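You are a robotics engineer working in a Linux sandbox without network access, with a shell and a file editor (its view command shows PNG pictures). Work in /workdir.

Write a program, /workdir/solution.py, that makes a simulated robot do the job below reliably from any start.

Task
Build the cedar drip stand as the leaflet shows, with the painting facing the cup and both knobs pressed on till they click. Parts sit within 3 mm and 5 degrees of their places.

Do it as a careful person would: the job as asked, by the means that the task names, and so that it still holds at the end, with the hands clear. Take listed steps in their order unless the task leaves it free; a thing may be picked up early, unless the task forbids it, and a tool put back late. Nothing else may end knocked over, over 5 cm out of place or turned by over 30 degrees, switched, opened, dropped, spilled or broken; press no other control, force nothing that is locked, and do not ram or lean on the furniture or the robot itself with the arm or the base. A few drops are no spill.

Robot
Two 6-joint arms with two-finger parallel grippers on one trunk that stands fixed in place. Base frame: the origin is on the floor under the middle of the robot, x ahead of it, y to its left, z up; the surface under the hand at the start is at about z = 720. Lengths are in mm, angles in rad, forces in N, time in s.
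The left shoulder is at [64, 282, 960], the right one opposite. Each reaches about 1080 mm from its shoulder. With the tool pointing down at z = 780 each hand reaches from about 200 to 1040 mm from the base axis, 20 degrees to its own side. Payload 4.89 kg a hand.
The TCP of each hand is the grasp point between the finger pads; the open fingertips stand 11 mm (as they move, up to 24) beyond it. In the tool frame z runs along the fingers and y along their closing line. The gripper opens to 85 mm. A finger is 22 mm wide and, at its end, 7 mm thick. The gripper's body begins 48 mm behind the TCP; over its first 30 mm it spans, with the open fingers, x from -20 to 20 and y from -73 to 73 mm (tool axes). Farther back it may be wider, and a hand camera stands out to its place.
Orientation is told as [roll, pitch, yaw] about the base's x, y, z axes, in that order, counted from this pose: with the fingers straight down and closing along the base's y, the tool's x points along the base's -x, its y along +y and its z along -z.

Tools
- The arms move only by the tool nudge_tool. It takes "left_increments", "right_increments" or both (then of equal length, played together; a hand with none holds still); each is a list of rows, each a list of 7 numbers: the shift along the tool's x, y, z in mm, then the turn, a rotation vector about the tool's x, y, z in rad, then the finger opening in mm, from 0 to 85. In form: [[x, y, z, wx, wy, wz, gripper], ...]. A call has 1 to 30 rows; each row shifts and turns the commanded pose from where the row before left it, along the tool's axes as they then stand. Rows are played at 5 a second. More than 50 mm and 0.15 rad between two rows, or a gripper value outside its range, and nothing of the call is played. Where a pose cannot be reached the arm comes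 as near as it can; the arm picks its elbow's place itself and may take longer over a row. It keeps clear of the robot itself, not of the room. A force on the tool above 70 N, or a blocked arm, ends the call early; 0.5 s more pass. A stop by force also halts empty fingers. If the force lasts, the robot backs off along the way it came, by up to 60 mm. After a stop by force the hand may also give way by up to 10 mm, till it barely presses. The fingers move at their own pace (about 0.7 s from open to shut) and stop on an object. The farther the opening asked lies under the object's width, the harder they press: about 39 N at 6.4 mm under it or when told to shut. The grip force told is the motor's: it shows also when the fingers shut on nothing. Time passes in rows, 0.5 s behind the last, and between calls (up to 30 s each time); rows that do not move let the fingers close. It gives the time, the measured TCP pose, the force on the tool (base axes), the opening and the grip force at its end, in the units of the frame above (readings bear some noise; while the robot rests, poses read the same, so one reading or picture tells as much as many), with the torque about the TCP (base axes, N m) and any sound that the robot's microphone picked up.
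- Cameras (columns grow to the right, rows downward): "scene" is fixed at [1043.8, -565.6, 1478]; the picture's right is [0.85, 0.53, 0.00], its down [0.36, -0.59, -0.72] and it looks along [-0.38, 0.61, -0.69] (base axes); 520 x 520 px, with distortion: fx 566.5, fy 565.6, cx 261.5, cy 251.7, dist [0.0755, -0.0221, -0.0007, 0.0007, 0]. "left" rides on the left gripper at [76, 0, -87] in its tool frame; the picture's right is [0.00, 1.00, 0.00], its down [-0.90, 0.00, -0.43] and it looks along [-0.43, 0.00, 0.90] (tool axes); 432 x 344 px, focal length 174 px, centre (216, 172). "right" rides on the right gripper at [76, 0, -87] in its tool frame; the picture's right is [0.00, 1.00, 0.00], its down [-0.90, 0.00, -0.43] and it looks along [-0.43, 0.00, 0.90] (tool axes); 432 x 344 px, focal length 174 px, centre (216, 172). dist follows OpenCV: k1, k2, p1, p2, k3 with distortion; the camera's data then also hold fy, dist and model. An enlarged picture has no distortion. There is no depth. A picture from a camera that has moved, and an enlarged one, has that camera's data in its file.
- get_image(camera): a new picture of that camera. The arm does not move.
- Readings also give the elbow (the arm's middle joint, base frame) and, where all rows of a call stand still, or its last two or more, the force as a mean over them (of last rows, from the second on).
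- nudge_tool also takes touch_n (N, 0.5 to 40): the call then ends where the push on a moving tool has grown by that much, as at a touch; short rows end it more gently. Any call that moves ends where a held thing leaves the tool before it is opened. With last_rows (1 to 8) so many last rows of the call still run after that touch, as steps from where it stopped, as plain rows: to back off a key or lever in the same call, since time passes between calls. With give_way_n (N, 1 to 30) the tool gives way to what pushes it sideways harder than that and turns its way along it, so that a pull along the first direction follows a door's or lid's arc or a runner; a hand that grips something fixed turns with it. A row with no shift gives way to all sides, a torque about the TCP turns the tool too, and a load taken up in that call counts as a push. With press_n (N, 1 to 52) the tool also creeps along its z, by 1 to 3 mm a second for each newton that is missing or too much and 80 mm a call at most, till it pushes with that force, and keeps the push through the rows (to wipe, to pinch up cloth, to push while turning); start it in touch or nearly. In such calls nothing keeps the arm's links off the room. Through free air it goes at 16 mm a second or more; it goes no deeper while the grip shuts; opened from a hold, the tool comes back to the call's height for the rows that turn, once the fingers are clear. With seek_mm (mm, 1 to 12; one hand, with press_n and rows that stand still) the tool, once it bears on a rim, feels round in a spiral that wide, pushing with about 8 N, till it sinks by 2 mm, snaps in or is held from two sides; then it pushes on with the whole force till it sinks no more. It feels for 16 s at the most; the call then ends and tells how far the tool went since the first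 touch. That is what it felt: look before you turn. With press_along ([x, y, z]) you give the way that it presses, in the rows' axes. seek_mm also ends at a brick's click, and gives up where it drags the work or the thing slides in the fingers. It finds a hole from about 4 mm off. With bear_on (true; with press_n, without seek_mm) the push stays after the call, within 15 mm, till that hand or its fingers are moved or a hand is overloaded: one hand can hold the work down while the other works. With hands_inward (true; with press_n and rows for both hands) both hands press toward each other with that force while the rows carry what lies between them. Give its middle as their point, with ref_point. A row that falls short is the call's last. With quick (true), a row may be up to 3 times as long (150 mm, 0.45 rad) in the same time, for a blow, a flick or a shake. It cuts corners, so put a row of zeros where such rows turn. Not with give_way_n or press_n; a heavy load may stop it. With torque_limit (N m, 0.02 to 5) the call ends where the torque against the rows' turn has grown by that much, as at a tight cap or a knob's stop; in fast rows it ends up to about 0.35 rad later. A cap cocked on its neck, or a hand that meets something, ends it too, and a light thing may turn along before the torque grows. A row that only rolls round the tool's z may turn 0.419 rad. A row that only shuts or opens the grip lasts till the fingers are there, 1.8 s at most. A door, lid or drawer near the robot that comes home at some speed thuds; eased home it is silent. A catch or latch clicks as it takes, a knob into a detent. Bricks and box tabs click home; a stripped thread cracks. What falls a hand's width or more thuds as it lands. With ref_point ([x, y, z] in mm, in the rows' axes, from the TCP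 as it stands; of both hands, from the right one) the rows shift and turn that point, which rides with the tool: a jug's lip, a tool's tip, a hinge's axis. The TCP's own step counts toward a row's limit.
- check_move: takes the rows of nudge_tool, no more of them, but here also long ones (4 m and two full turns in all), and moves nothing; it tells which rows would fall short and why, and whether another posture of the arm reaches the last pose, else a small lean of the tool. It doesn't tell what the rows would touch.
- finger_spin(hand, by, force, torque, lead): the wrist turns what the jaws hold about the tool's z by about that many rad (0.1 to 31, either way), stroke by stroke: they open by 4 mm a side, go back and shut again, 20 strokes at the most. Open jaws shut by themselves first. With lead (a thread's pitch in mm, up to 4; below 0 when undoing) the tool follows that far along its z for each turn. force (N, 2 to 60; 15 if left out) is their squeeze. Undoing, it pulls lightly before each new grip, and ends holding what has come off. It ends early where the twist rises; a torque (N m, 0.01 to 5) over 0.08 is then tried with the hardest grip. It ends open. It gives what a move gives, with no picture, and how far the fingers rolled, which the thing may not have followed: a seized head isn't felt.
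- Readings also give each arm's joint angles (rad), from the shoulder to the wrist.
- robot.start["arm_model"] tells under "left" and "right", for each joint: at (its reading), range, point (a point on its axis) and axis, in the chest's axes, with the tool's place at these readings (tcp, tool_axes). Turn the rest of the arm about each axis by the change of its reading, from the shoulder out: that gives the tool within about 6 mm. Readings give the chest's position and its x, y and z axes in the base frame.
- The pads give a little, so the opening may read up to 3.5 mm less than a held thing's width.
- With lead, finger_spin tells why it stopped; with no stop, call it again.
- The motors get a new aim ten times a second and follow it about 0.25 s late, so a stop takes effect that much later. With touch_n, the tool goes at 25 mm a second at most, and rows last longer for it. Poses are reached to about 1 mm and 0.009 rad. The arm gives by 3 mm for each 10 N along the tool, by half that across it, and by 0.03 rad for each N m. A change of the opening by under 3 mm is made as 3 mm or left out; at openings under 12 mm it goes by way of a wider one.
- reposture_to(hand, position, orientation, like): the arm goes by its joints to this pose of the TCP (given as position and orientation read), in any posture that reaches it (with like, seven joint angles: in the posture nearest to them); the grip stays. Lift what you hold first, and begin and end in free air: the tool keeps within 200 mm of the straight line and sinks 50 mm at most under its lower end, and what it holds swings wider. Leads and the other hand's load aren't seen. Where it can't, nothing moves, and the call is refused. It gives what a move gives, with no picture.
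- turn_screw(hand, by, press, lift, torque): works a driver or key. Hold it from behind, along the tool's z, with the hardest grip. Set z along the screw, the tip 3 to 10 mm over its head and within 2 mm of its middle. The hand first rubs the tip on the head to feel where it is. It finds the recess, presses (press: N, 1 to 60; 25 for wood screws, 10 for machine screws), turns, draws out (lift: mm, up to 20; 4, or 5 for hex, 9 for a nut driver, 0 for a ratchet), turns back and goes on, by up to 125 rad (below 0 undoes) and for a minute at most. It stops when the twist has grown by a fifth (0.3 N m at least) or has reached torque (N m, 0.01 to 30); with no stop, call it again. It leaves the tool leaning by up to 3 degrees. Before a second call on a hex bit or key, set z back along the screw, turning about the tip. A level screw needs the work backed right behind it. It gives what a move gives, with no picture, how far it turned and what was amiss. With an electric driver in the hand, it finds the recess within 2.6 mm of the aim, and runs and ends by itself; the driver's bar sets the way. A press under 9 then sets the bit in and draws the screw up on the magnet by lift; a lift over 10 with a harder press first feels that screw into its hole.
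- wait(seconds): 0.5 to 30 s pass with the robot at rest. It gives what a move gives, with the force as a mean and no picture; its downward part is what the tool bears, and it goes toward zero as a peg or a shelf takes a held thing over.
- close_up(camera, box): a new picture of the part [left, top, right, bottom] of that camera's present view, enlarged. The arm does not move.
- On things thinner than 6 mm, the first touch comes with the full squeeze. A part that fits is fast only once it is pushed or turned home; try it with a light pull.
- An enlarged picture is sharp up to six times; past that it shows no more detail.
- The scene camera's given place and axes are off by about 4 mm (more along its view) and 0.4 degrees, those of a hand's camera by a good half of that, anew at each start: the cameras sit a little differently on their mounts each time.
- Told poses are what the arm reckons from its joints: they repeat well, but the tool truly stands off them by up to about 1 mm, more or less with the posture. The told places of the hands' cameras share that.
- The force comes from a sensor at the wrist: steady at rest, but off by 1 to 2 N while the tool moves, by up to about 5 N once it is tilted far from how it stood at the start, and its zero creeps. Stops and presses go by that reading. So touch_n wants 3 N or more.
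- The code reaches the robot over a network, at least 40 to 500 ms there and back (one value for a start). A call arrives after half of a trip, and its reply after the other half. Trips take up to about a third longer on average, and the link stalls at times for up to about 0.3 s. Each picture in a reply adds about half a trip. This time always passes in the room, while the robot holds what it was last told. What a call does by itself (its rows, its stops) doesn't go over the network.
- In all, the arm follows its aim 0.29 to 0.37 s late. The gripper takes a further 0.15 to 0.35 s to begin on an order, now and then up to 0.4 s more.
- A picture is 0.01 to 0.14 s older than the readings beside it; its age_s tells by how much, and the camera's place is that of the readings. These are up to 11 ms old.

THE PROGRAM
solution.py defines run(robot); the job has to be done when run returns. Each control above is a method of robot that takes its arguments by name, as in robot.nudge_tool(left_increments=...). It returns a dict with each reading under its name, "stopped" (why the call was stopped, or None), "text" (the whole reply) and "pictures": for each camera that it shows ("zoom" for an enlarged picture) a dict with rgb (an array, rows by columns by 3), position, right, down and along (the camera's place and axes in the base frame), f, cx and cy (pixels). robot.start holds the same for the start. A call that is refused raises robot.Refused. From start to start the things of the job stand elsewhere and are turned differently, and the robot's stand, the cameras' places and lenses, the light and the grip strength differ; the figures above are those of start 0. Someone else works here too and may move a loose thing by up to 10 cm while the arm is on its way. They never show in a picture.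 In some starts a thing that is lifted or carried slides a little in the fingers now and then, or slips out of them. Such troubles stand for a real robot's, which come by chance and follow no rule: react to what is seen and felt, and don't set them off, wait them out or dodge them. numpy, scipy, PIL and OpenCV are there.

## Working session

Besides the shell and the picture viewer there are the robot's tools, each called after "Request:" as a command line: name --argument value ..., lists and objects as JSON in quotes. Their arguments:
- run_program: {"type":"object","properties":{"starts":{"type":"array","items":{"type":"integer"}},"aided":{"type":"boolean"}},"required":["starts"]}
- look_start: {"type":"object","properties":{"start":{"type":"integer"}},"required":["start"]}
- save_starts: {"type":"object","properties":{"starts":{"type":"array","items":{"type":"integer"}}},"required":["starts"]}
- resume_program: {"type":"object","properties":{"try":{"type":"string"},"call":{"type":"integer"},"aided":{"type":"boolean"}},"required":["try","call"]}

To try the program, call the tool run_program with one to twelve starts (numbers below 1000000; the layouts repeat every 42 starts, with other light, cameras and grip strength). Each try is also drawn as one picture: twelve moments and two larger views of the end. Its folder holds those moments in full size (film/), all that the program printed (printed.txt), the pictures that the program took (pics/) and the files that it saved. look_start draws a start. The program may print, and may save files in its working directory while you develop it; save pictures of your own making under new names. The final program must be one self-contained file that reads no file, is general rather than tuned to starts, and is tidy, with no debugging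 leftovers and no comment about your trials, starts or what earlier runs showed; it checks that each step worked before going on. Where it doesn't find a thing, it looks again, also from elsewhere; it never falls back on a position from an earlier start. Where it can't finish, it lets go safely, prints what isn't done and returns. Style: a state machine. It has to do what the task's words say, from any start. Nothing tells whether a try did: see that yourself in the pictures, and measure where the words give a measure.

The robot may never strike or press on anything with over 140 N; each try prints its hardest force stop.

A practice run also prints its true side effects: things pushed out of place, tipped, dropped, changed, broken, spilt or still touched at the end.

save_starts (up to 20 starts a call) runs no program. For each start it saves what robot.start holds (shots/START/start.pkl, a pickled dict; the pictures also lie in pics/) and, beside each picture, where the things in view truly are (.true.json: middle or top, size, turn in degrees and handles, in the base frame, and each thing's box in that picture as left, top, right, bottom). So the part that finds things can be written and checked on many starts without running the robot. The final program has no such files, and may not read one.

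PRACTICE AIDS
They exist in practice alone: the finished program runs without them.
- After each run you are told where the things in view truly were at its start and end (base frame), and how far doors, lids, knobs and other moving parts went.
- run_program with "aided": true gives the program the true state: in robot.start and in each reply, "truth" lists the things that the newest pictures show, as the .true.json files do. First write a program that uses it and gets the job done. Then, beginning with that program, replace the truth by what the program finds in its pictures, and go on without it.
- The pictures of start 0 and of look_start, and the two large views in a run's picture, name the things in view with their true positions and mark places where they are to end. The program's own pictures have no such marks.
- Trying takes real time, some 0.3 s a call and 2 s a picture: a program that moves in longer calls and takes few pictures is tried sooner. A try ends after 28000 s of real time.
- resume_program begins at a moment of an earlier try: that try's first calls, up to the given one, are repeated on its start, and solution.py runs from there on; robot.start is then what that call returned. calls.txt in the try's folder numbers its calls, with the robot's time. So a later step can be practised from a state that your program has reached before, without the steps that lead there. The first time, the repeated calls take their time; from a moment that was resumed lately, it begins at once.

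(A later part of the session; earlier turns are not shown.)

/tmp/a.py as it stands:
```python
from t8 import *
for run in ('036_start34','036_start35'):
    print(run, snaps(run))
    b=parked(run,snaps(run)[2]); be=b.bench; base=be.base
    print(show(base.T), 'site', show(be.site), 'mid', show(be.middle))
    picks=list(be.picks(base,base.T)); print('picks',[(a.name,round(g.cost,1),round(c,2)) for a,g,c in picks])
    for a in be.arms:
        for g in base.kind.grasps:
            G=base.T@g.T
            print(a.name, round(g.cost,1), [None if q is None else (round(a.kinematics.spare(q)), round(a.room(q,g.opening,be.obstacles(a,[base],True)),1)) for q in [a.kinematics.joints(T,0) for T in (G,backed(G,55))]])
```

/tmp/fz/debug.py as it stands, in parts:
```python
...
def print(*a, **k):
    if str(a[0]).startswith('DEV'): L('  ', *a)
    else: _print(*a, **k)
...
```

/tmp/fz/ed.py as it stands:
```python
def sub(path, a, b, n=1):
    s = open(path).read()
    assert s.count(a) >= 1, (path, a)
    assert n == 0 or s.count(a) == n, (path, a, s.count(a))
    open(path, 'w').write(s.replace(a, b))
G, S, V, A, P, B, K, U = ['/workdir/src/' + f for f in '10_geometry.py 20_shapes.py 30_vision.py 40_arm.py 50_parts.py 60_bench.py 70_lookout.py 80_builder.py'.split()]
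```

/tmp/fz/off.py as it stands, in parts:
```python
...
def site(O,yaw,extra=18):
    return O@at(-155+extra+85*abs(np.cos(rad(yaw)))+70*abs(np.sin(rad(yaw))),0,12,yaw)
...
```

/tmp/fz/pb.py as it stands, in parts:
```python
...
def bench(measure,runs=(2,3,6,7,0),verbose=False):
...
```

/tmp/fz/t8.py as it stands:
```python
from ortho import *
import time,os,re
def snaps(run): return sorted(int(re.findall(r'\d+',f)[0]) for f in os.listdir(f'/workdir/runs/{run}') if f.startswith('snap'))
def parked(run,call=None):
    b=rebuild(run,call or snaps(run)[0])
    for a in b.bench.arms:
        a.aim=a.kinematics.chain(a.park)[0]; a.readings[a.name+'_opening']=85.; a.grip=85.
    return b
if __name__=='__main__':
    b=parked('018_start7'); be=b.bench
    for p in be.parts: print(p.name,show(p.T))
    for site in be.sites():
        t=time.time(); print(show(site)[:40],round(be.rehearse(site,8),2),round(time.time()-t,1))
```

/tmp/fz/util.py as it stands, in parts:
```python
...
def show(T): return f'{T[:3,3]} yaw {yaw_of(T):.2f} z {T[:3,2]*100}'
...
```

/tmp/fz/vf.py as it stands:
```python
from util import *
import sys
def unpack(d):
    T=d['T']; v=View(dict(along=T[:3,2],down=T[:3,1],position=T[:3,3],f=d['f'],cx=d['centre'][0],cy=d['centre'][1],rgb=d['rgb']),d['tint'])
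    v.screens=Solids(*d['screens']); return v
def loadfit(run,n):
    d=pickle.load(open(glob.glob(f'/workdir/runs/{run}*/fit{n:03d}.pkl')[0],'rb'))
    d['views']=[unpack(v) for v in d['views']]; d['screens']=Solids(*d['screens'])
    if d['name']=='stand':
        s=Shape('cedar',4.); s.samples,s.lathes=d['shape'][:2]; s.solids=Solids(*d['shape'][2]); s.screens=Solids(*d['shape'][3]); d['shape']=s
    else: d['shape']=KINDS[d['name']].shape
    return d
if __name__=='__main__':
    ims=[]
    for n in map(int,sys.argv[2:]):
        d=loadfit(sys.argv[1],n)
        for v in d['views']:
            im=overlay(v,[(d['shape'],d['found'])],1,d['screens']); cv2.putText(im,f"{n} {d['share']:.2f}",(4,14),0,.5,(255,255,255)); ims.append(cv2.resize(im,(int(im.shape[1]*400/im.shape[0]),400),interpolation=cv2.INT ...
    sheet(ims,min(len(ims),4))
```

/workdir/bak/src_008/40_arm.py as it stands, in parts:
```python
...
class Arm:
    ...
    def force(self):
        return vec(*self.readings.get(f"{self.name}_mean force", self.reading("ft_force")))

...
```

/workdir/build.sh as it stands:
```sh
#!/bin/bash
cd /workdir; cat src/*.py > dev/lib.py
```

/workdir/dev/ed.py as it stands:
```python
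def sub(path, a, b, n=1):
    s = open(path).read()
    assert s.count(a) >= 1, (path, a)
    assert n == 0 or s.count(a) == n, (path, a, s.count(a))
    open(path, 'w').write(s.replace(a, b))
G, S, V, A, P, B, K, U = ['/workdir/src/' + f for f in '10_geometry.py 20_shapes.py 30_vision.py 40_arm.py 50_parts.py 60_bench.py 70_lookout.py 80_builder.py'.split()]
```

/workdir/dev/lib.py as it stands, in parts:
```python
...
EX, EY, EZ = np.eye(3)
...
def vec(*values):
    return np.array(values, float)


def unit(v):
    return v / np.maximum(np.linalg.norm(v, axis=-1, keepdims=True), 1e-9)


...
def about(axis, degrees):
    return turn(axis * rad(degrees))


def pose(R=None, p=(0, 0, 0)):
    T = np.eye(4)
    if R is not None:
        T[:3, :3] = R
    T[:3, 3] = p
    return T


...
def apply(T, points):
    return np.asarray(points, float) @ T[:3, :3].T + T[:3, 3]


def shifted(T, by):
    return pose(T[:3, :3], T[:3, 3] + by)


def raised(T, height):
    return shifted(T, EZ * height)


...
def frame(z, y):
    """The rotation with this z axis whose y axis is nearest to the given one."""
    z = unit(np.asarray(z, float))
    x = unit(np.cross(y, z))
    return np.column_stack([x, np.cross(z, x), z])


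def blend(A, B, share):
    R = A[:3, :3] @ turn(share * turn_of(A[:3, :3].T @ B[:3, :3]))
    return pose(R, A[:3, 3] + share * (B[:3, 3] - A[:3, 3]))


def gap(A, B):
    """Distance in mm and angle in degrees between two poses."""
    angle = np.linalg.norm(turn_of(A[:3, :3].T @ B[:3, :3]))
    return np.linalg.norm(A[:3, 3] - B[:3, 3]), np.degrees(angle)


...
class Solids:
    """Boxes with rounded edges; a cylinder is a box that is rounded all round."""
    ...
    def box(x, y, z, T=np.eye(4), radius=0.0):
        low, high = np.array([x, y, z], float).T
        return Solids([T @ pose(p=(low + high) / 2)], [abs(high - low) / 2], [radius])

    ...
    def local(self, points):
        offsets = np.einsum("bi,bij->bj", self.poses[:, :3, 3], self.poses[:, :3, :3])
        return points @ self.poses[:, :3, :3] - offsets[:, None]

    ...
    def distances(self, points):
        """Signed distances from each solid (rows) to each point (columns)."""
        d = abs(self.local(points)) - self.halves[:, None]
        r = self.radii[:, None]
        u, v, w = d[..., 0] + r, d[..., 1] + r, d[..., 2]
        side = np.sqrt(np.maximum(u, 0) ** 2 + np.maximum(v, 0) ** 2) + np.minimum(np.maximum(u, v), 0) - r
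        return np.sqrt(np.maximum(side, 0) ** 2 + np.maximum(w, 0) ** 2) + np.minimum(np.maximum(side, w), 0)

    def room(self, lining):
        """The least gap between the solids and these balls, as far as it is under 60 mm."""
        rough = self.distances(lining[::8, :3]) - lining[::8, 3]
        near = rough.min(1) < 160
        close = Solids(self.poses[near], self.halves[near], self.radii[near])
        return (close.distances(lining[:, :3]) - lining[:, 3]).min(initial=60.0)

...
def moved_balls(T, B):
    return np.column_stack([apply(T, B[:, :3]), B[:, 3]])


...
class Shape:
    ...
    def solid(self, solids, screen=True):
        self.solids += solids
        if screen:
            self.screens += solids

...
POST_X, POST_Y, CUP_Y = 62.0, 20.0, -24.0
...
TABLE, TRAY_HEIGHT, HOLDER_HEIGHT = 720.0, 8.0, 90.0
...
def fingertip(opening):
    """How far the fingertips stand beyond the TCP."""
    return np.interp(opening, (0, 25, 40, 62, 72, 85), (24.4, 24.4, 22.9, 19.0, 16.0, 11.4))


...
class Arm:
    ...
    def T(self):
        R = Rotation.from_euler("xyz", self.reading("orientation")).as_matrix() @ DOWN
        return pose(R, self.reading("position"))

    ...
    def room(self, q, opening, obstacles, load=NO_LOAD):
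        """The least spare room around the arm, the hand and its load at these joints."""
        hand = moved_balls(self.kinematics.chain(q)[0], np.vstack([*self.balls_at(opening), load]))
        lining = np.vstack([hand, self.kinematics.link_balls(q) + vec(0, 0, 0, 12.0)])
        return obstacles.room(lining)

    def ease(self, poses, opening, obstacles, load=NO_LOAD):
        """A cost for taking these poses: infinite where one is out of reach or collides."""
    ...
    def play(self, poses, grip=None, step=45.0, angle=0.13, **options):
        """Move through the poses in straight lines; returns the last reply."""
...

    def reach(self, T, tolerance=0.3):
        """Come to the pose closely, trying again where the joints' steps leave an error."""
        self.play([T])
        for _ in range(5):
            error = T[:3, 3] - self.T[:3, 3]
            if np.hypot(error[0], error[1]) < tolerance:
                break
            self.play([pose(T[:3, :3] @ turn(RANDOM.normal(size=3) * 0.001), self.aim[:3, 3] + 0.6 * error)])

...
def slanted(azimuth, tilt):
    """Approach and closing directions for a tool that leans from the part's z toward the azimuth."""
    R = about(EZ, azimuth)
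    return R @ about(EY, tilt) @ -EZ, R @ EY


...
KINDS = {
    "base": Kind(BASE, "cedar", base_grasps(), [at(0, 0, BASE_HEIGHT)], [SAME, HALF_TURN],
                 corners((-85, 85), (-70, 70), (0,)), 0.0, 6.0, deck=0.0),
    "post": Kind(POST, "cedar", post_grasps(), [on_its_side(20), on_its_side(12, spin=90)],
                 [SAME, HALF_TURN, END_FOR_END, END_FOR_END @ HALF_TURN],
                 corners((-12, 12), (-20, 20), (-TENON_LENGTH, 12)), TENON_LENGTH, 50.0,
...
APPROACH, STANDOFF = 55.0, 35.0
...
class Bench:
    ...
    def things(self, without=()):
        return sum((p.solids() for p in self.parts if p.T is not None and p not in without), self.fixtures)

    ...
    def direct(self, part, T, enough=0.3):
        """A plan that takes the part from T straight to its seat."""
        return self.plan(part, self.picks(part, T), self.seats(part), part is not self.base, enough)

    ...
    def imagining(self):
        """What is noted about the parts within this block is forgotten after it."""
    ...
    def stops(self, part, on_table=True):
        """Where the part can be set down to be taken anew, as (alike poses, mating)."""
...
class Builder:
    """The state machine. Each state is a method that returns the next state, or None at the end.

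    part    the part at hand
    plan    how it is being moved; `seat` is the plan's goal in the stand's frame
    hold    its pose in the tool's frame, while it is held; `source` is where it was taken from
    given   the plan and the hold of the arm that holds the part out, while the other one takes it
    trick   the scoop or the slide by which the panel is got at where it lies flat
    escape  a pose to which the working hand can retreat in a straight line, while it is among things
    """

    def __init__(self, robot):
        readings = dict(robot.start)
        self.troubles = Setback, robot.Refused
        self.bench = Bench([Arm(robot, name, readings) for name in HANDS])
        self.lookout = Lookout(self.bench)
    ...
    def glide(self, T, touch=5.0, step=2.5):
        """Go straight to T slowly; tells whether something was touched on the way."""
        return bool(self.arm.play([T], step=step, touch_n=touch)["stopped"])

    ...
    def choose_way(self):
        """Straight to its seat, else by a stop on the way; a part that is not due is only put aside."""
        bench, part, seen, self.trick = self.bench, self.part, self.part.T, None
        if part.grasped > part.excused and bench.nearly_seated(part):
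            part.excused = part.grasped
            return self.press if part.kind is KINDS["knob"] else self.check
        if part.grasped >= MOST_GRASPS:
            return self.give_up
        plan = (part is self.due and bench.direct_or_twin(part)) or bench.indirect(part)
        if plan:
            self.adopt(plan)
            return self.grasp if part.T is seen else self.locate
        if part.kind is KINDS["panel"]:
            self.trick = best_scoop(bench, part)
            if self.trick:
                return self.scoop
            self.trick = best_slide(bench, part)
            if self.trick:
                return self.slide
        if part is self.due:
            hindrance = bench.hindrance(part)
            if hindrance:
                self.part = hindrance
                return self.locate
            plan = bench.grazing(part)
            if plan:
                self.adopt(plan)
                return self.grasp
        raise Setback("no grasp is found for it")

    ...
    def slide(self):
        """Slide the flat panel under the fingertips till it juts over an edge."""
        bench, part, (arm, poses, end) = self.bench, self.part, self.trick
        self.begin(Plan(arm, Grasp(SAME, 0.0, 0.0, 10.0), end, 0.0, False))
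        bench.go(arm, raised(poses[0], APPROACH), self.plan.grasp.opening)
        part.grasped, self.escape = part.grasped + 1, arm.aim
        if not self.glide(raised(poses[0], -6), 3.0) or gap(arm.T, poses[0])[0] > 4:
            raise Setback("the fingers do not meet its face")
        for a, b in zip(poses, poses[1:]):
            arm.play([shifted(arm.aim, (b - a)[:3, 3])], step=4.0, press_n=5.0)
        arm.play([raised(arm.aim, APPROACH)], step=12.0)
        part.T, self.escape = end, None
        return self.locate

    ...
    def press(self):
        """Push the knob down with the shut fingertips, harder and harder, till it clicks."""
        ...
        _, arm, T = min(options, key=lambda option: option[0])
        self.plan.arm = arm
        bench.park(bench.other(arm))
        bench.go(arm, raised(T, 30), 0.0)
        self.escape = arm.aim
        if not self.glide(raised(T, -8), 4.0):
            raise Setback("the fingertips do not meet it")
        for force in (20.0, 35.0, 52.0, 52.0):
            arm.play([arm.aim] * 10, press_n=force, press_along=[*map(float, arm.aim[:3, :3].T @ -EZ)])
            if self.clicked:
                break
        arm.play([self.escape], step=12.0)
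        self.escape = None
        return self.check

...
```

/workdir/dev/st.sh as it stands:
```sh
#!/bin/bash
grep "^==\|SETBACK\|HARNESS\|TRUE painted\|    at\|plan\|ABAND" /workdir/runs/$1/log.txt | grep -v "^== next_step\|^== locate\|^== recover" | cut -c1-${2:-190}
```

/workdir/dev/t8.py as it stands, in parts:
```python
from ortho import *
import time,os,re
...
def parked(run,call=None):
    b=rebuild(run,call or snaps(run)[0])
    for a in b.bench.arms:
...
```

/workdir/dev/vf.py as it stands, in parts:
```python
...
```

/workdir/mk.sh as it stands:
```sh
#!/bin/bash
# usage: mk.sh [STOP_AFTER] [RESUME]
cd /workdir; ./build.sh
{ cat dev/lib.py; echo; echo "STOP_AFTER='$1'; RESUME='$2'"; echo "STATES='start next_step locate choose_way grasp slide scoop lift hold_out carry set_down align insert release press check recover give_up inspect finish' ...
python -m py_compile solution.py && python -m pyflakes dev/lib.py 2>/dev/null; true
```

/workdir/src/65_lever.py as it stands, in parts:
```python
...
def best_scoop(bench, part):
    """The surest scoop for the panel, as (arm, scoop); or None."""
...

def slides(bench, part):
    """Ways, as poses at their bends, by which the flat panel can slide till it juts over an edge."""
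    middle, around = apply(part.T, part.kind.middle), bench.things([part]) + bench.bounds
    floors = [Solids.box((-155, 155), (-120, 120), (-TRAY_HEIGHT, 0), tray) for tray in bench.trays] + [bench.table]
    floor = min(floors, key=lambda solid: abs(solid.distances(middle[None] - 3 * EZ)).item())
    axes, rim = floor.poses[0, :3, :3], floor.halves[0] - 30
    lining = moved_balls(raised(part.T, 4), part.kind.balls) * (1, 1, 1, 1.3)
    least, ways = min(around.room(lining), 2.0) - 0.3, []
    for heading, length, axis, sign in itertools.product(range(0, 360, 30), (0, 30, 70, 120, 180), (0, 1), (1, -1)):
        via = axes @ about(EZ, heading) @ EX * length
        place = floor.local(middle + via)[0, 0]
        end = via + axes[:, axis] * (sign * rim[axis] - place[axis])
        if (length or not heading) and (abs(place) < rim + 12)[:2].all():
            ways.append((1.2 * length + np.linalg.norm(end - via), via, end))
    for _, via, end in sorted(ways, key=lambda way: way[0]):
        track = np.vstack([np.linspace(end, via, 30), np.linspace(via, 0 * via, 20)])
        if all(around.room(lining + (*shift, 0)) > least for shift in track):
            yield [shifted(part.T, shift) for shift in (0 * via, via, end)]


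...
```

```bash
cd /workdir/dev; echo $PYTHONPATH; PYTHONPATH=.:$PYTHONPATH python /tmp/a.py
```

```text
036_start34 [38, 58, 88, 112, 133, 155, 176, 195, 217, 238]
[842.5   54.89 740.11] yaw 87.04 z [  0.28   0.04 100.  ] site [793.2   68.18 740.  ] yaw 179.93 z [  0.   0. 100.] mid [845.4   69.47 720.  ] yaw 1.41 z [  0.   0. 100.]
picks [('left', np.float64(0.0), np.float64(0.07)), ('left', np.float64(0.0), np.float64(0.07)), ('left', np.float64(1.3), np.float64(1.59)), ('left', np.float64(1.3), np.float64(1.59)), ('left', np.float64(1.3), np.float64(1.33)), ('left', np.float64(1.3), np.float64(1.33)), ('right', np.float64(2.5), np.float64(2.72)), ('right', np.float64(2.5), np.float64(2.72)), ('left', np.float64(2.5), np.float64(2.5)), ('left', np.float64(2.5), np.float64(2.5)), ('right', np.float64(3.7), np.float64(3.7)), ('right', np.float64(3.7), np.float64(3.7)), ('left', np.float64(3.7), np.float64(3.67)), ('left', np.float64(3.7), np.float64(3.67))]
left 0.0 [(40, np.float64(22.4)), (35, np.float64(59.6))]
left 0.0 [(40, np.float64(22.4)), (35, np.float64(59.6))]
left 1.3 [(28, np.float64(17.9)), (20, np.float64(41.2))]
left 1.3 [(28, np.float64(17.9)), (20, np.float64(41.2))]
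left 1.3 [(51, np.float64(22.9)), (48, np.float64(60.0))]
left 1.3 [(51, np.float64(22.9)), (48, np.float64(60.0))]
left 2.5 [(15, np.float64(-1.0)), (4, np.float64(5.1))]
left 2.5 [(15, np.float64(-1.0)), (4, np.float64(5.1))]
left 2.5 [(61, np.float64(23.1)), (61, np.float64(60.0))]
left 2.5 [(61, np.float64(23.1)), (61, np.float64(60.0))]
left 3.7 [(1, np.float64(-42.6)), None]
left 3.7 [(1, np.float64(-42.6)), None]
left 3.7 [(70, np.float64(23.3)), (72, np.float64(60.0))]
left 3.7 [(70, np.float64(23.3)), (72, np.float64(60.0))]
right 0.0 [None, None]
right 0.0 [None, None]
right 1.3 [(6, np.float64(22.9)), (6, np.float64(51.3))]
right 1.3 [(6, np.float64(22.9)), (6, np.float64(51.3))]
right 1.3 [None, None]
right 1.3 [None, None]
right 2.5 [(23, np.float64(23.1)), (26, np.float64(42.1))]
right 2.5 [(23, np.float64(23.1)), (26, np.float64(60.0))]
right 2.5 [None, None]
right 2.5 [None, None]
right 3.7 [(37, np.float64(23.3)), (44, np.float64(20.7))]
right 3.7 [(37, np.float64(23.3)), (44, np.float64(57.2))]
right 3.7 [None, None]
right 3.7 [None, None]
036_start35 [50, 78, 103, 124, 145, 166, 185, 207, 229]
[906.74 -21.04 739.94] yaw 100.73 z [ 1.05  0.05 99.99] site [814.56 -28.32 740.  ] yaw -169.80 z [  0.   0. 100.] mid [859.15 -26.98 720.  ] yaw 1.72 z [  0.   0. 100.]
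picks []
left 0.0 [None, None]
left 0.0 [None, None]
left 1.3 [None, None]
left 1.3 [None, None]
left 1.3 [None, None]
left 1.3 [None, None]
left 2.5 [None, None]
left 2.5 [None, None]
left 2.5 [None, None]
left 2.5 [None, None]
left 3.7 [None, None]
left 3.7 [None, None]
left 3.7 [(2, np.float64(22.6)), (11, np.float64(60.0))]
left 3.7 [(2, np.float64(22.6)), (11, np.float64(60.0))]
right 0.0 [None, None]
right 0.0 [None, None]
right 1.3 [None, None]
right 1.3 [None, None]
right 1.3 [None, None]
right 1.3 [None, None]
right 2.5 [None, None]
right 2.5 [None, None]
right 2.5 [None, None]
right 2.5 [None, None]
right 3.7 [None, None]
right 3.7 [None, None]
right 3.7 [None, None]
right 3.7 [None, None]
```

```bash
cd /workdir/dev; cat > /tmp/e1.py <<'E'
from ed import *
LV='/workdir/src/65_lever.py'
s=open(LV).read()
i=s.index('def slides(bench, part):')
s=s[:i]+'''def ways_to_an_edge(bench, part):
    """Ways, as shifts at their bends, by which the flat panel would come to jut over an edge, the shortest first."""
    middle, ways = apply(part.T, part.kind.middle), []
    floors = [Solids.box((-155, 155), (-120, 120), (-TRAY_HEIGHT, 0), tray) for tray in bench.trays] + [bench.table]
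    floor = min(floors, key=lambda solid: abs(solid.distances(middle[None] - 3 * EZ)).item())
    axes, rim = floor.poses[0, :3, :3], floor.halves[0] - 30
    for heading, length, axis, sign in itertools.product(range(0, 360, 30), (0, 30, 70, 120, 180), (0, 1), (1, -1)):
        via = axes @ about(EZ, heading) @ EX * length
        place = floor.local(middle + via)[0, 0]
        end = via + axes[:, axis] * (sign * rim[axis] - place[axis])
        if (length or not heading) and (abs(place) < rim + 12)[:2].all() and abs(part.T[2, 1]) > 0.998:
            ways.append((1.2 * length + np.linalg.norm(end - via), [0 * via, via, end]))
    return [shifts for _, shifts in sorted(ways, key=lambda way: way[0])]


def ways_to_the_site(bench, part):
    """Ways, as shifts at their bends, by which the base would come to lie close before its site."""
    ends = [(T - part.T)[:3, 3] * (1, 1, 0) for (T,), _ in bench.stops(part)]
    return [[0 * end, end * (bend, 1, 0), end] for end in ends for bend in (1, 0.5, 0)]


def fingertips_along(bench, part, points):
    """An arm and its poses by which two fingertips follow these points, as upright as can be; or None."""
    obstacles = {arm: bench.obstacles(arm, [part], parked=True) for arm in bench.arms}
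    for tilt, arm, azimuth, side in itertools.product((0, 15, 30, 45), bench.arms, range(0, 360, 30), (1, -1)):
        toward, closing = slanted(azimuth, tilt)
        R = frame(toward, side * closing)
        poses = [pose(R, point - R @ vec(-11 * np.sign(R[2, 0].round(3)), 0, fingertip(20))) for point in points]
        track = [blend(a, b, t) for a, b in zip(poses, poses[1:]) for t in np.linspace(0, 1, 6)]
        if arm.ease(track + [raised(T, APPROACH) for T in poses], 20.0, obstacles[arm]) < 0.5:
            return arm, poses
    return None


def best_slide(bench, part):
    """A slide after which the base or the panel can be taken, as (arm, tool poses, the part's last pose); or None."""
    is_base, around, ends = part is bench.base, bench.things([part]) + bench.bounds, []
    lining = moved_balls(raised(part.T, 4), part.kind.balls) * (1, 1, 1, 1 if is_base else 1.3)
    least = min(around.room(lining), 2.0) - 0.3
    spot = apply(part.T, (0, CUP_Y, 0)) if is_base else apply(part.T, part.kind.middle) + 3 * EZ
    for shifts in (ways_to_the_site if is_base else ways_to_an_edge)(bench, part):
        end, track = shifted(part.T, shifts[-1]), np.linspace(shifts[:-1], shifts[1:], 25).reshape(-1, 3)
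        new = len(ends) < 6 and all(gap(end, T)[0] > 35 for T in ends)
        if new and all(around.room(lining + (*shift, 0)) > least for shift in track[::-1]):
            ends.append(end)
            with bench.imagining():
                part.T = end
                onward = bench.direct(part, end) if is_base else best_scoop(bench, part)
            found = onward and fingertips_along(bench, part, spot + shifts)
            if found:
                return *found, end
    return None
'''
open(LV,'w').write(s)
sub(U,'''        if part.kind is KINDS["panel"]:
            self.trick = best_scoop(bench, part)
            if self.trick:
                return self.scoop
            self.trick = best_slide(bench, part)
            if self.trick:
                return self.slide
''','''        self.trick = best_scoop(bench, part) if part.kind is KINDS["panel"] else None
        if self.trick:
            return self.scoop
        self.trick = best_slide(bench, part) if part.kind in (KINDS["panel"], KINDS["base"]) else None
        if self.trick:
            return self.slide
''')
sub(U,'"""Slide the flat panel under the fingertips till it juts over an edge."""','"""Slide the part under the fingertips to a place where it can be taken."""')
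sub(U,'''        for a, b in zip(poses, poses[1:]):
            arm.play([shifted(arm.aim, (b - a)[:3, 3])], step=4.0, press_n=5.0)
''','''        for a, b in zip(poses, poses[1:]):
            arm.press([shifted(arm.aim, (b - a)[:3, 3])], 5.0)
''')
sub(U,'''arm.play([arm.aim] * 10, press_n=force, press_along=[*map(float, arm.aim[:3, :3].T @ -EZ)])''','''arm.press([arm.aim] * 10, force)''')
sub(U,'the scoop or the slide by which the panel is got at where it lies flat','the scoop or the slide by which the part is got at where no grasp will do')
sub(A,'''    def reach(self, T, tolerance=0.3):''','''    def press(self, poses, force):
        """Move slowly through the poses while pushing straight down with this force."""
        return self.play(poses, step=4.0, press_n=force, press_along=[*map(float, self.aim[:3, :3].T @ -EZ)])

    def reach(self, T, tolerance=0.3):''')
E
PYTHONPATH=.:$PYTHONPATH python /tmp/e1.py; ../build.sh
cat > /tmp/a.py <<'E'
from t8 import *
for run in ('036_start34','036_start35'):
    b=parked(run,snaps(run)[3]); be=b.bench; base=be.base; T0=base.T
    for d in ((0,0),(30,0),(60,20),(80,-20),(120,0)):
        base.T=shifted(T0,vec(*d,0)); t=time.time()
        r=best_slide(be,base); print(show(base.T)[:40], r and (r[0].name, show(r[1][0]), show(r[2])[:40]), round(time.time()-t,1))
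E
PYTHONPATH=.:$PYTHONPATH python /tmp/a.py
```

```text
[915.1   53.86 740.88] yaw 86.94 z [  0. ('left', '[941.21  48.84 767.06] yaw -60.00 z [ 12.94 -22.41 -96.59]', '[823.2   68.18 740.88] yaw 86.94 z [  0.') 0.1
[945.1   53.86 740.88] yaw 86.94 z [  0. ('left', '[967.72  54.89 767.28] yaw -60.00 z [ 25.  -43.3 -86.6]', '[823.2   68.18 740.88] yaw 86.94 z [  0.') 0.2
[975.1   73.86 740.88] yaw 86.94 z [  0. None 0.5
[995.1   33.86 740.88] yaw 86.94 z [  0. None 0.5
[1035.1    53.86  740.88] yaw 86.94 z [  None 0.6
[906.51 -20.74 740.4 ] yaw 100.78 z [  0 ('left', '[928.75 -13.94 766.94] yaw -60.00 z [ 25.  -43.3 -86.6]', '[844.56 -28.32 740.4 ] yaw 100.78 z [  0') 0.2
[936.51 -20.74 740.4 ] yaw 100.78 z [  0 ('left', '[958.75 -13.94 766.94] yaw -60.00 z [ 25.  -43.3 -86.6]', '[844.56 -28.32 740.4 ] yaw 100.78 z [  0') 0.2
[966.51  -0.74 740.4 ] yaw 100.78 z [  0 None 0.3
[986.51 -40.74 740.4 ] yaw 100.78 z [  0 None 0.4
[1026.51  -20.74  740.4 ] yaw 100.78 z [ None 0.3
```

```bash
cd /workdir/dev; cat > /tmp/e1.py <<'E'
from ed import *
LV='/workdir/src/65_lever.py'
sub(LV,'''    """Ways, as shifts at their bends, by which the base would come to lie close before its site."""
    ends = [(T - part.T)[:3, 3] * (1, 1, 0) for (T,), _ in bench.stops(part)]
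    return [[0 * end, end * (bend, 1, 0), end] for end in ends for bend in (1, 0.5, 0)]
''','''    """Ways, as shifts at their bends, by which the base would come nearer to its site, the longest first."""
    whole = (bench.site - part.T)[:3, 3] * (1, 1, 0) + 30 * EX
    ends = [unit(whole) * length for length in np.arange(np.linalg.norm(whole), 20, -36)]
    return [[0 * end, end * bend, end] for end in ends for bend in ((0.5, 0.5, 0), (0, 1, 0), (1, 0, 0))]
''')
sub(LV,'''                onward = bench.direct(part, end) if is_base else best_scoop(bench, part)
            found = onward and fingertips_along(bench, part, spot + shifts)
''','''                useful = is_base or best_scoop(bench, part)
            found = useful and fingertips_along(bench, part, spot + shifts)
''')
sub(LV,'''"""A slide after which the base or the panel can be taken, as (arm, tool poses, the part's last pose); or None."""''','''"""A slide for the base, or one after which the panel can be scooped, as (arm, tool poses, last pose); or None."""''')
E
PYTHONPATH=.:$PYTHONPATH python /tmp/e1.py; ../build.sh
PYTHONPATH=.:$PYTHONPATH python /tmp/a.py; head -70 ../runs/036_start35/calls.txt | tail -12 | cut -c1-150; head -5 ../runs/036_start35/printed.txt
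```

```text
[915.1   53.86 740.88] yaw 86.94 z [  0. ('left', '[941.21  48.84 767.06] yaw -60.00 z [ 12.94 -22.41 -96.59]', '[823.2   68.18 740.88] yaw 86.94 z [  0.') 0.1
[945.1   53.86 740.88] yaw 86.94 z [  0. ('left', '[967.72  54.89 767.28] yaw -60.00 z [ 25.  -43.3 -86.6]', '[823.2   68.18 740.88] yaw 86.94 z [  0.') 0.1
[975.1   73.86 740.88] yaw 86.94 z [  0. ('left', '[996.74  73.91 767.28] yaw -30.00 z [ 43.3 -25.  -86.6]', '[859.18  69.52 740.88] yaw 86.94 z [  0.') 0.3
[995.1   33.86 740.88] yaw 86.94 z [  0. None 0.8
[1035.1    53.86  740.88] yaw 86.94 z [  None 0.9
[906.51 -20.74 740.4 ] yaw 100.78 z [  0 ('left', '[928.75 -13.94 766.94] yaw -60.00 z [ 25.  -43.3 -86.6]', '[844.56 -28.32 740.4 ] yaw 100.78 z [  0') 0.1
[936.51 -20.74 740.4 ] yaw 100.78 z [  0 ('left', '[958.75 -13.94 766.94] yaw -60.00 z [ 25.  -43.3 -86.6]', '[844.56 -28.32 740.4 ] yaw 100.78 z [  0') 0.1
[966.51  -0.74 740.4 ] yaw 100.78 z [  0 ('left', '[987.77   5.08 766.94] yaw 150.00 z [ 43.3 -25.  -86.6]', '[879.67 -20.38 740.4 ] yaw 100.78 z [  0') 0.3
[986.51 -40.74 740.4 ] yaw 100.78 z [  0 None 0.8
[1026.51  -20.74  740.4 ] yaw 100.78 z [ None 0.8
59 213.9 s nudge_tool
60 214.8 s nudge_tool
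61 216.3 s nudge_tool
62 217.6 s nudge_tool
63 219.7 s nudge_tool
64 220.6 s nudge_tool
65 227.4 s nudge_tool
66 228.7 s nudge_tool
67 231.4 s nudge_tool
68 231.5 s get_image
69 236.3 s nudge_tool
70 236.4 s get_image
setback with the base: the fingers do not shut on it as they should
setback with the base: no grasp is found for it
setback with the base: no grasp is found for it
setback with the base: no grasp is found for it
setback with the base: no grasp is found for it
```

```bash
cd /workdir/dev; cat > /tmp/e1.py <<'E'
from ed import *
LV='/workdir/src/65_lever.py'
sub(LV,'''    spot = apply(part.T, (0, CUP_Y, 0)) if is_base else apply(part.T, part.kind.middle) + 3 * EZ
''','''    spot = part.T[:3, 3] - 48 * EX if is_base else apply(part.T, part.kind.middle) + 3 * EZ
''')
sub(U,'''if not self.glide(raised(poses[0], -6), 3.0) or gap(arm.T, poses[0])[0] > 4:''','''if not self.glide(raised(poses[0], -6), 3.0) or gap(arm.T, poses[0])[0] > 7:''')
E
PYTHONPATH=.:$PYTHONPATH python /tmp/e1.py; ../build.sh
PYTHONPATH=.:$PYTHONPATH python /tmp/a.py; cd ..; ./mk.sh base /workdir/runs/036_start35/snap78.pkl
```

```text
[915.1   53.86 740.88] yaw 86.94 z [  0. ('left', '[867.1   53.86 765.28] yaw 180.00 z [   0.    0. -100.]', '[823.2   68.18 740.88] yaw 86.94 z [  0.') 0.0
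[945.1   53.86 740.88] yaw 86.94 z [  0. ('left', '[897.1   49.55 767.29] yaw -90.00 z [ -0.   -25.88 -96.59]', '[823.2   68.18 740.88] yaw 86.94 z [  0.') 0.1
[975.1   73.86 740.88] yaw 86.94 z [  0. ('left', '[929.25  70.12 767.29] yaw -60.00 z [ 12.94 -22.41 -96.59]', '[823.2   68.18 740.88] yaw 86.94 z [  0.') 0.1
[995.1   33.86 740.88] yaw 86.94 z [  0. ('left', '[945.76  36.17 767.51] yaw -60.00 z [ 25.  -43.3 -86.6]', '[893.81  54.08 740.88] yaw 86.94 z [  0.') 0.6
[1035.1    53.86  740.88] yaw 86.94 z [  ('left', '[985.76  56.17 767.51] yaw -60.00 z [ 25.  -43.3 -86.6]', '[895.04  63.32 740.88] yaw 86.94 z [  0.') 0.5
[906.51 -20.74 740.4 ] yaw 100.78 z [  0 ('right', '[858.51 -20.74 764.8 ] yaw 180.00 z [   0.    0. -100.]', '[844.56 -28.32 740.4 ] yaw 100.78 z [  0') 0.1
[936.51 -20.74 740.4 ] yaw 100.78 z [  0 ('left', '[890.66 -24.48 766.82] yaw -60.00 z [ 12.94 -22.41 -96.59]', '[844.56 -28.32 740.4 ] yaw 100.78 z [  0') 0.1
[966.51  -0.74 740.4 ] yaw 100.78 z [  0 ('left', '[920.66  -4.48 766.82] yaw -60.00 z [ 12.94 -22.41 -96.59]', '[844.56 -28.32 740.4 ] yaw 100.78 z [  0') 0.1
[986.51 -40.74 740.4 ] yaw 100.78 z [  0 ('right', '[940.66 -37.01 766.82] yaw 60.00 z [ 12.94  22.41 -96.59]', '[844.56 -28.32 740.4 ] yaw 100.78 z [  0') 0.1
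[1026.51  -20.74  740.4 ] yaw 100.78 z [ ('right', '[977.17 -23.06 767.04] yaw 60.00 z [ 25.   43.3 -86.6]', '[916.49 -25.32 740.4 ] yaw 100.78 z [  0') 0.5
```

Request:
resume_program --try "036_start35" --call 78

```text
start 35: the program ran to its end; ended at 459 s after 73 calls; force stops 0; side effects: none; picture: runs/037_start35/film.png
truly, at the start (base frame, mm): cedar stand base middle [844.0, -22.0, 732.0], turned 101.0 degrees; grooved post middle [880.0, -353.0, 756.0], turned 92.0 degrees; grooved post middle [878.0, -290.0, 756.0], turned 92.0 degrees; painted panel middle [805.0, -203.0, 788.0], turned -178.0 degrees; little blue cup middle [740.0, 300.0, 757.0], turned -134.0 degrees; cedar top board middle [922.0, 220.0, 747.0], turned 92.0 degrees; new coffee sock middle [763.0, 177.0, 786.0], turned -178.0 degrees; dark knob middle [905.0, -198.0, 740.0], turned 119.0 degrees; dark knob middle [775.0, -249.0, 740.0], turned 148.0 degrees; drip stand leaflet middle [608.0, -34.0, 853.0], turned 92.0 degrees; sock board middle [852.0, 218.0, 769.0], turned 92.0 degrees; white collecting cup middle [535.0, -495.0, 745.0], turned 90.0 degrees; post board middle [867.0, -271.0, 735.0], turned 92.0 degrees
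truly, at the end (base frame, mm): cedar stand base middle [814.0, -29.0, 732.0], turned -170.0 degrees; grooved post middle [880.0, -353.0, 756.0], turned 92.0 degrees; grooved post middle [878.0, -290.0, 756.0], turned 92.0 degrees; painted panel middle [805.0, -203.0, 788.0], turned -178.0 degrees; little blue cup middle [740.0, 300.0, 757.0], turned -134.0 degrees; cedar top board middle [922.0, 220.0, 747.0], turned 92.0 degrees; new coffee sock middle [763.0, 177.0, 786.0], turned -178.0 degrees; dark knob middle [905.0, -198.0, 740.0], turned 119.0 degrees; dark knob middle [775.0, -249.0, 740.0], turned 148.0 degrees; post board middle [867.0, -271.0, 735.0], turned 92.0 degrees; drip stand leaflet middle [608.0, -34.0, 853.0], turned 92.0 degrees; sock board middle [852.0, 218.0, 769.0], turned 92.0 degrees
truly, parts that move: mailer left inner wall turns from 90 (shut) to 0 (open) degrees: 0 at the start, 0 to 0 on the way, 0 at the end; corn mill crank turns from 0 (shut) to 360 (open) degrees: -0 at the start, -0 to -0 on the way, -0 at the end
```

```bash
cd /workdir/dev; grep -v "fit#" ../runs/037_start35/log.txt | sed -n '/== choose_way/,/== grasp/p' | cut -c1-170 | head -30
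```

```text
== choose_way [base] call 105 cpu 33
    plan trick right [844.6 -28.3 739.9] yaw 100.7 z [0. 0. 1.]
== slide [base] call 105 cpu 33
  106 t=348.2 nudge r n=1  p=[807.8  88.1 876.6] F=[0.  2.3 0.1] o=20.4  
  107 t=352.9 nudge r n=20  p=[858.8 -20.8 819.2] F=[ 1.  -0.3 -0.2] o=20.4  
  108 t=358.7 nudge r n=25 {'touch_n': 3.0} p=[858.9 -20.4 764. ] F=[ 1.4 -0.4  0. ] o=20.4 stopped in row 25 (right hand): the force on the tool changed by as much as wa
  109 t=361.0 nudge r n=8 {'press_n': 5.0} p=[828.8 -24.2 763.8] F=[4.4 0.4 5.3] o=20.4  
  110 t=363.3 nudge r n=8 {'press_n': 5.0} p=[797.3 -28.2 763.9] F=[4.3 0.  4.9] o=20.4  
  111 t=365.0 nudge r n=5  p=[796.1 -28.2 816.6] F=[ 0.8 -0.7 -0.7] o=20.4  
== locate [base] call 111 cpu 33
  113 t=369.5 nudge r n=15  p=[ 918.8 -215.5  834.5] F=[ 2.2 -0.3  0.8] o=20.4  
    at [851.7 -17.5 739.3] yaw 110.5 z [0. 0. 1.]
== choose_way [base] call 114 cpu 35
    plan left cost 2.91 final False mating False grasp [ -3. -24.  21.] z [-0.14  0.   -0.99] x [-0.99  0.    0.14] goal [844.6 -28.3 740. ] yaw 110.5 z [0. 0. 1.]
== grasp [base] call 114 cpu 35
== choose_way [base] call 134 cpu 45
    plan right cost 0.39 final True mating False grasp [  0. -24.  20.] z [ 0.  0. -1.] x [ 1. -0.  0.] goal [814.6 -28.3 740. ] yaw -169.8 z [0. 0. 1.]
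== grasp [base] call 134 cpu 45
```

```bash
cd /workdir/dev; ./st.sh 036_start69 150 | tail -42; python vf.py 036_start69 178 179 180 183 184 186
```

```text
== choose_way [first knob] call 286 cpu 246
    plan right cost 1.33 final True mating True grasp [ 0. 16. 26.] z [-0.   -0.88 -0.47] x [-0.   -0.47  0.88] goal [861.4  32.3 914. ] yaw 149.8 z [
== grasp [first knob] call 286 cpu 246
== lift [first knob] call 292 cpu 246
== carry [first knob] call 294 cpu 247
== align [first knob] call 296 cpu 247
== insert [first knob] call 305 cpu 250
== release [first knob] call 311 cpu 250
== press [first knob] call 313 cpu 250
== check [first knob] call 321 cpu 252
    at [1007.6 -215.1  727.5] yaw -111.5 z [-0.48  0.19  0.85]
== choose_way [second knob] call 332 cpu 258
    plan right cost 0.93 final True mating True grasp [ 0.  0. 32.] z [ 0.  0. -1.] x [ 0.26 -0.97  0.  ] goal [742.2  -0.8 914. ] yaw -0.4 z [0. 0. 1
== grasp [second knob] call 332 cpu 258
!! SETBACK it is no longer where it was
    at [1007.4 -213.6  727.5] yaw -79.1 z [-0.45 -0.09  0.89]
== choose_way [second knob] call 357 cpu 265
    plan right cost 1.05 final True mating True grasp [ 0.  0. 32.] z [ 0.  0. -1.] x [-0. -1. -0.] goal [742.2  -0.8 914. ] yaw -165.4 z [0. 0. 1.]
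== grasp [second knob] call 357 cpu 265
!! SETBACK it is no longer where it was
    at [ 997.2 -215.4  750.2] yaw 180.0 z [ 0.26 -0.02 -0.96]
== choose_way [second knob] call 382 cpu 272
!! SETBACK no grasp is found for it
    at [ 997.4 -215.5  749.9] yaw 180.0 z [ 0.4   0.06 -0.91]
== choose_way [second knob] call 403 cpu 309
!! SETBACK no grasp is found for it
    at [ 997.6 -215.3  750.2] yaw 180.0 z [ 0.4   0.07 -0.91]
== choose_way [second knob] call 424 cpu 339
!! SETBACK no grasp is found for it
    at [ 997.3 -216.   750.2] yaw 180.0 z [ 0.4   0.06 -0.92]
== choose_way [second knob] call 446 cpu 372
!! SETBACK no grasp is found for it
    at [ 997.  -215.4  749.3] yaw 180.0 z [ 0.4   0.07 -0.91]
== choose_way [second knob] call 466 cpu 402
!! SETBACK no grasp is found for it
    at [ 997.3 -215.6  750.1] yaw 180.0 z [ 0.4   0.06 -0.91]
== choose_way [second knob] call 488 cpu 429
!! SETBACK no grasp is found for it
    at [ 997.5 -215.6  750.5] yaw 180.0 z [ 0.4   0.06 -0.92]
== choose_way [second knob] call 509 cpu 459
!! SETBACK no grasp is found for it
== give_up [second knob] call 509 cpu 486
```

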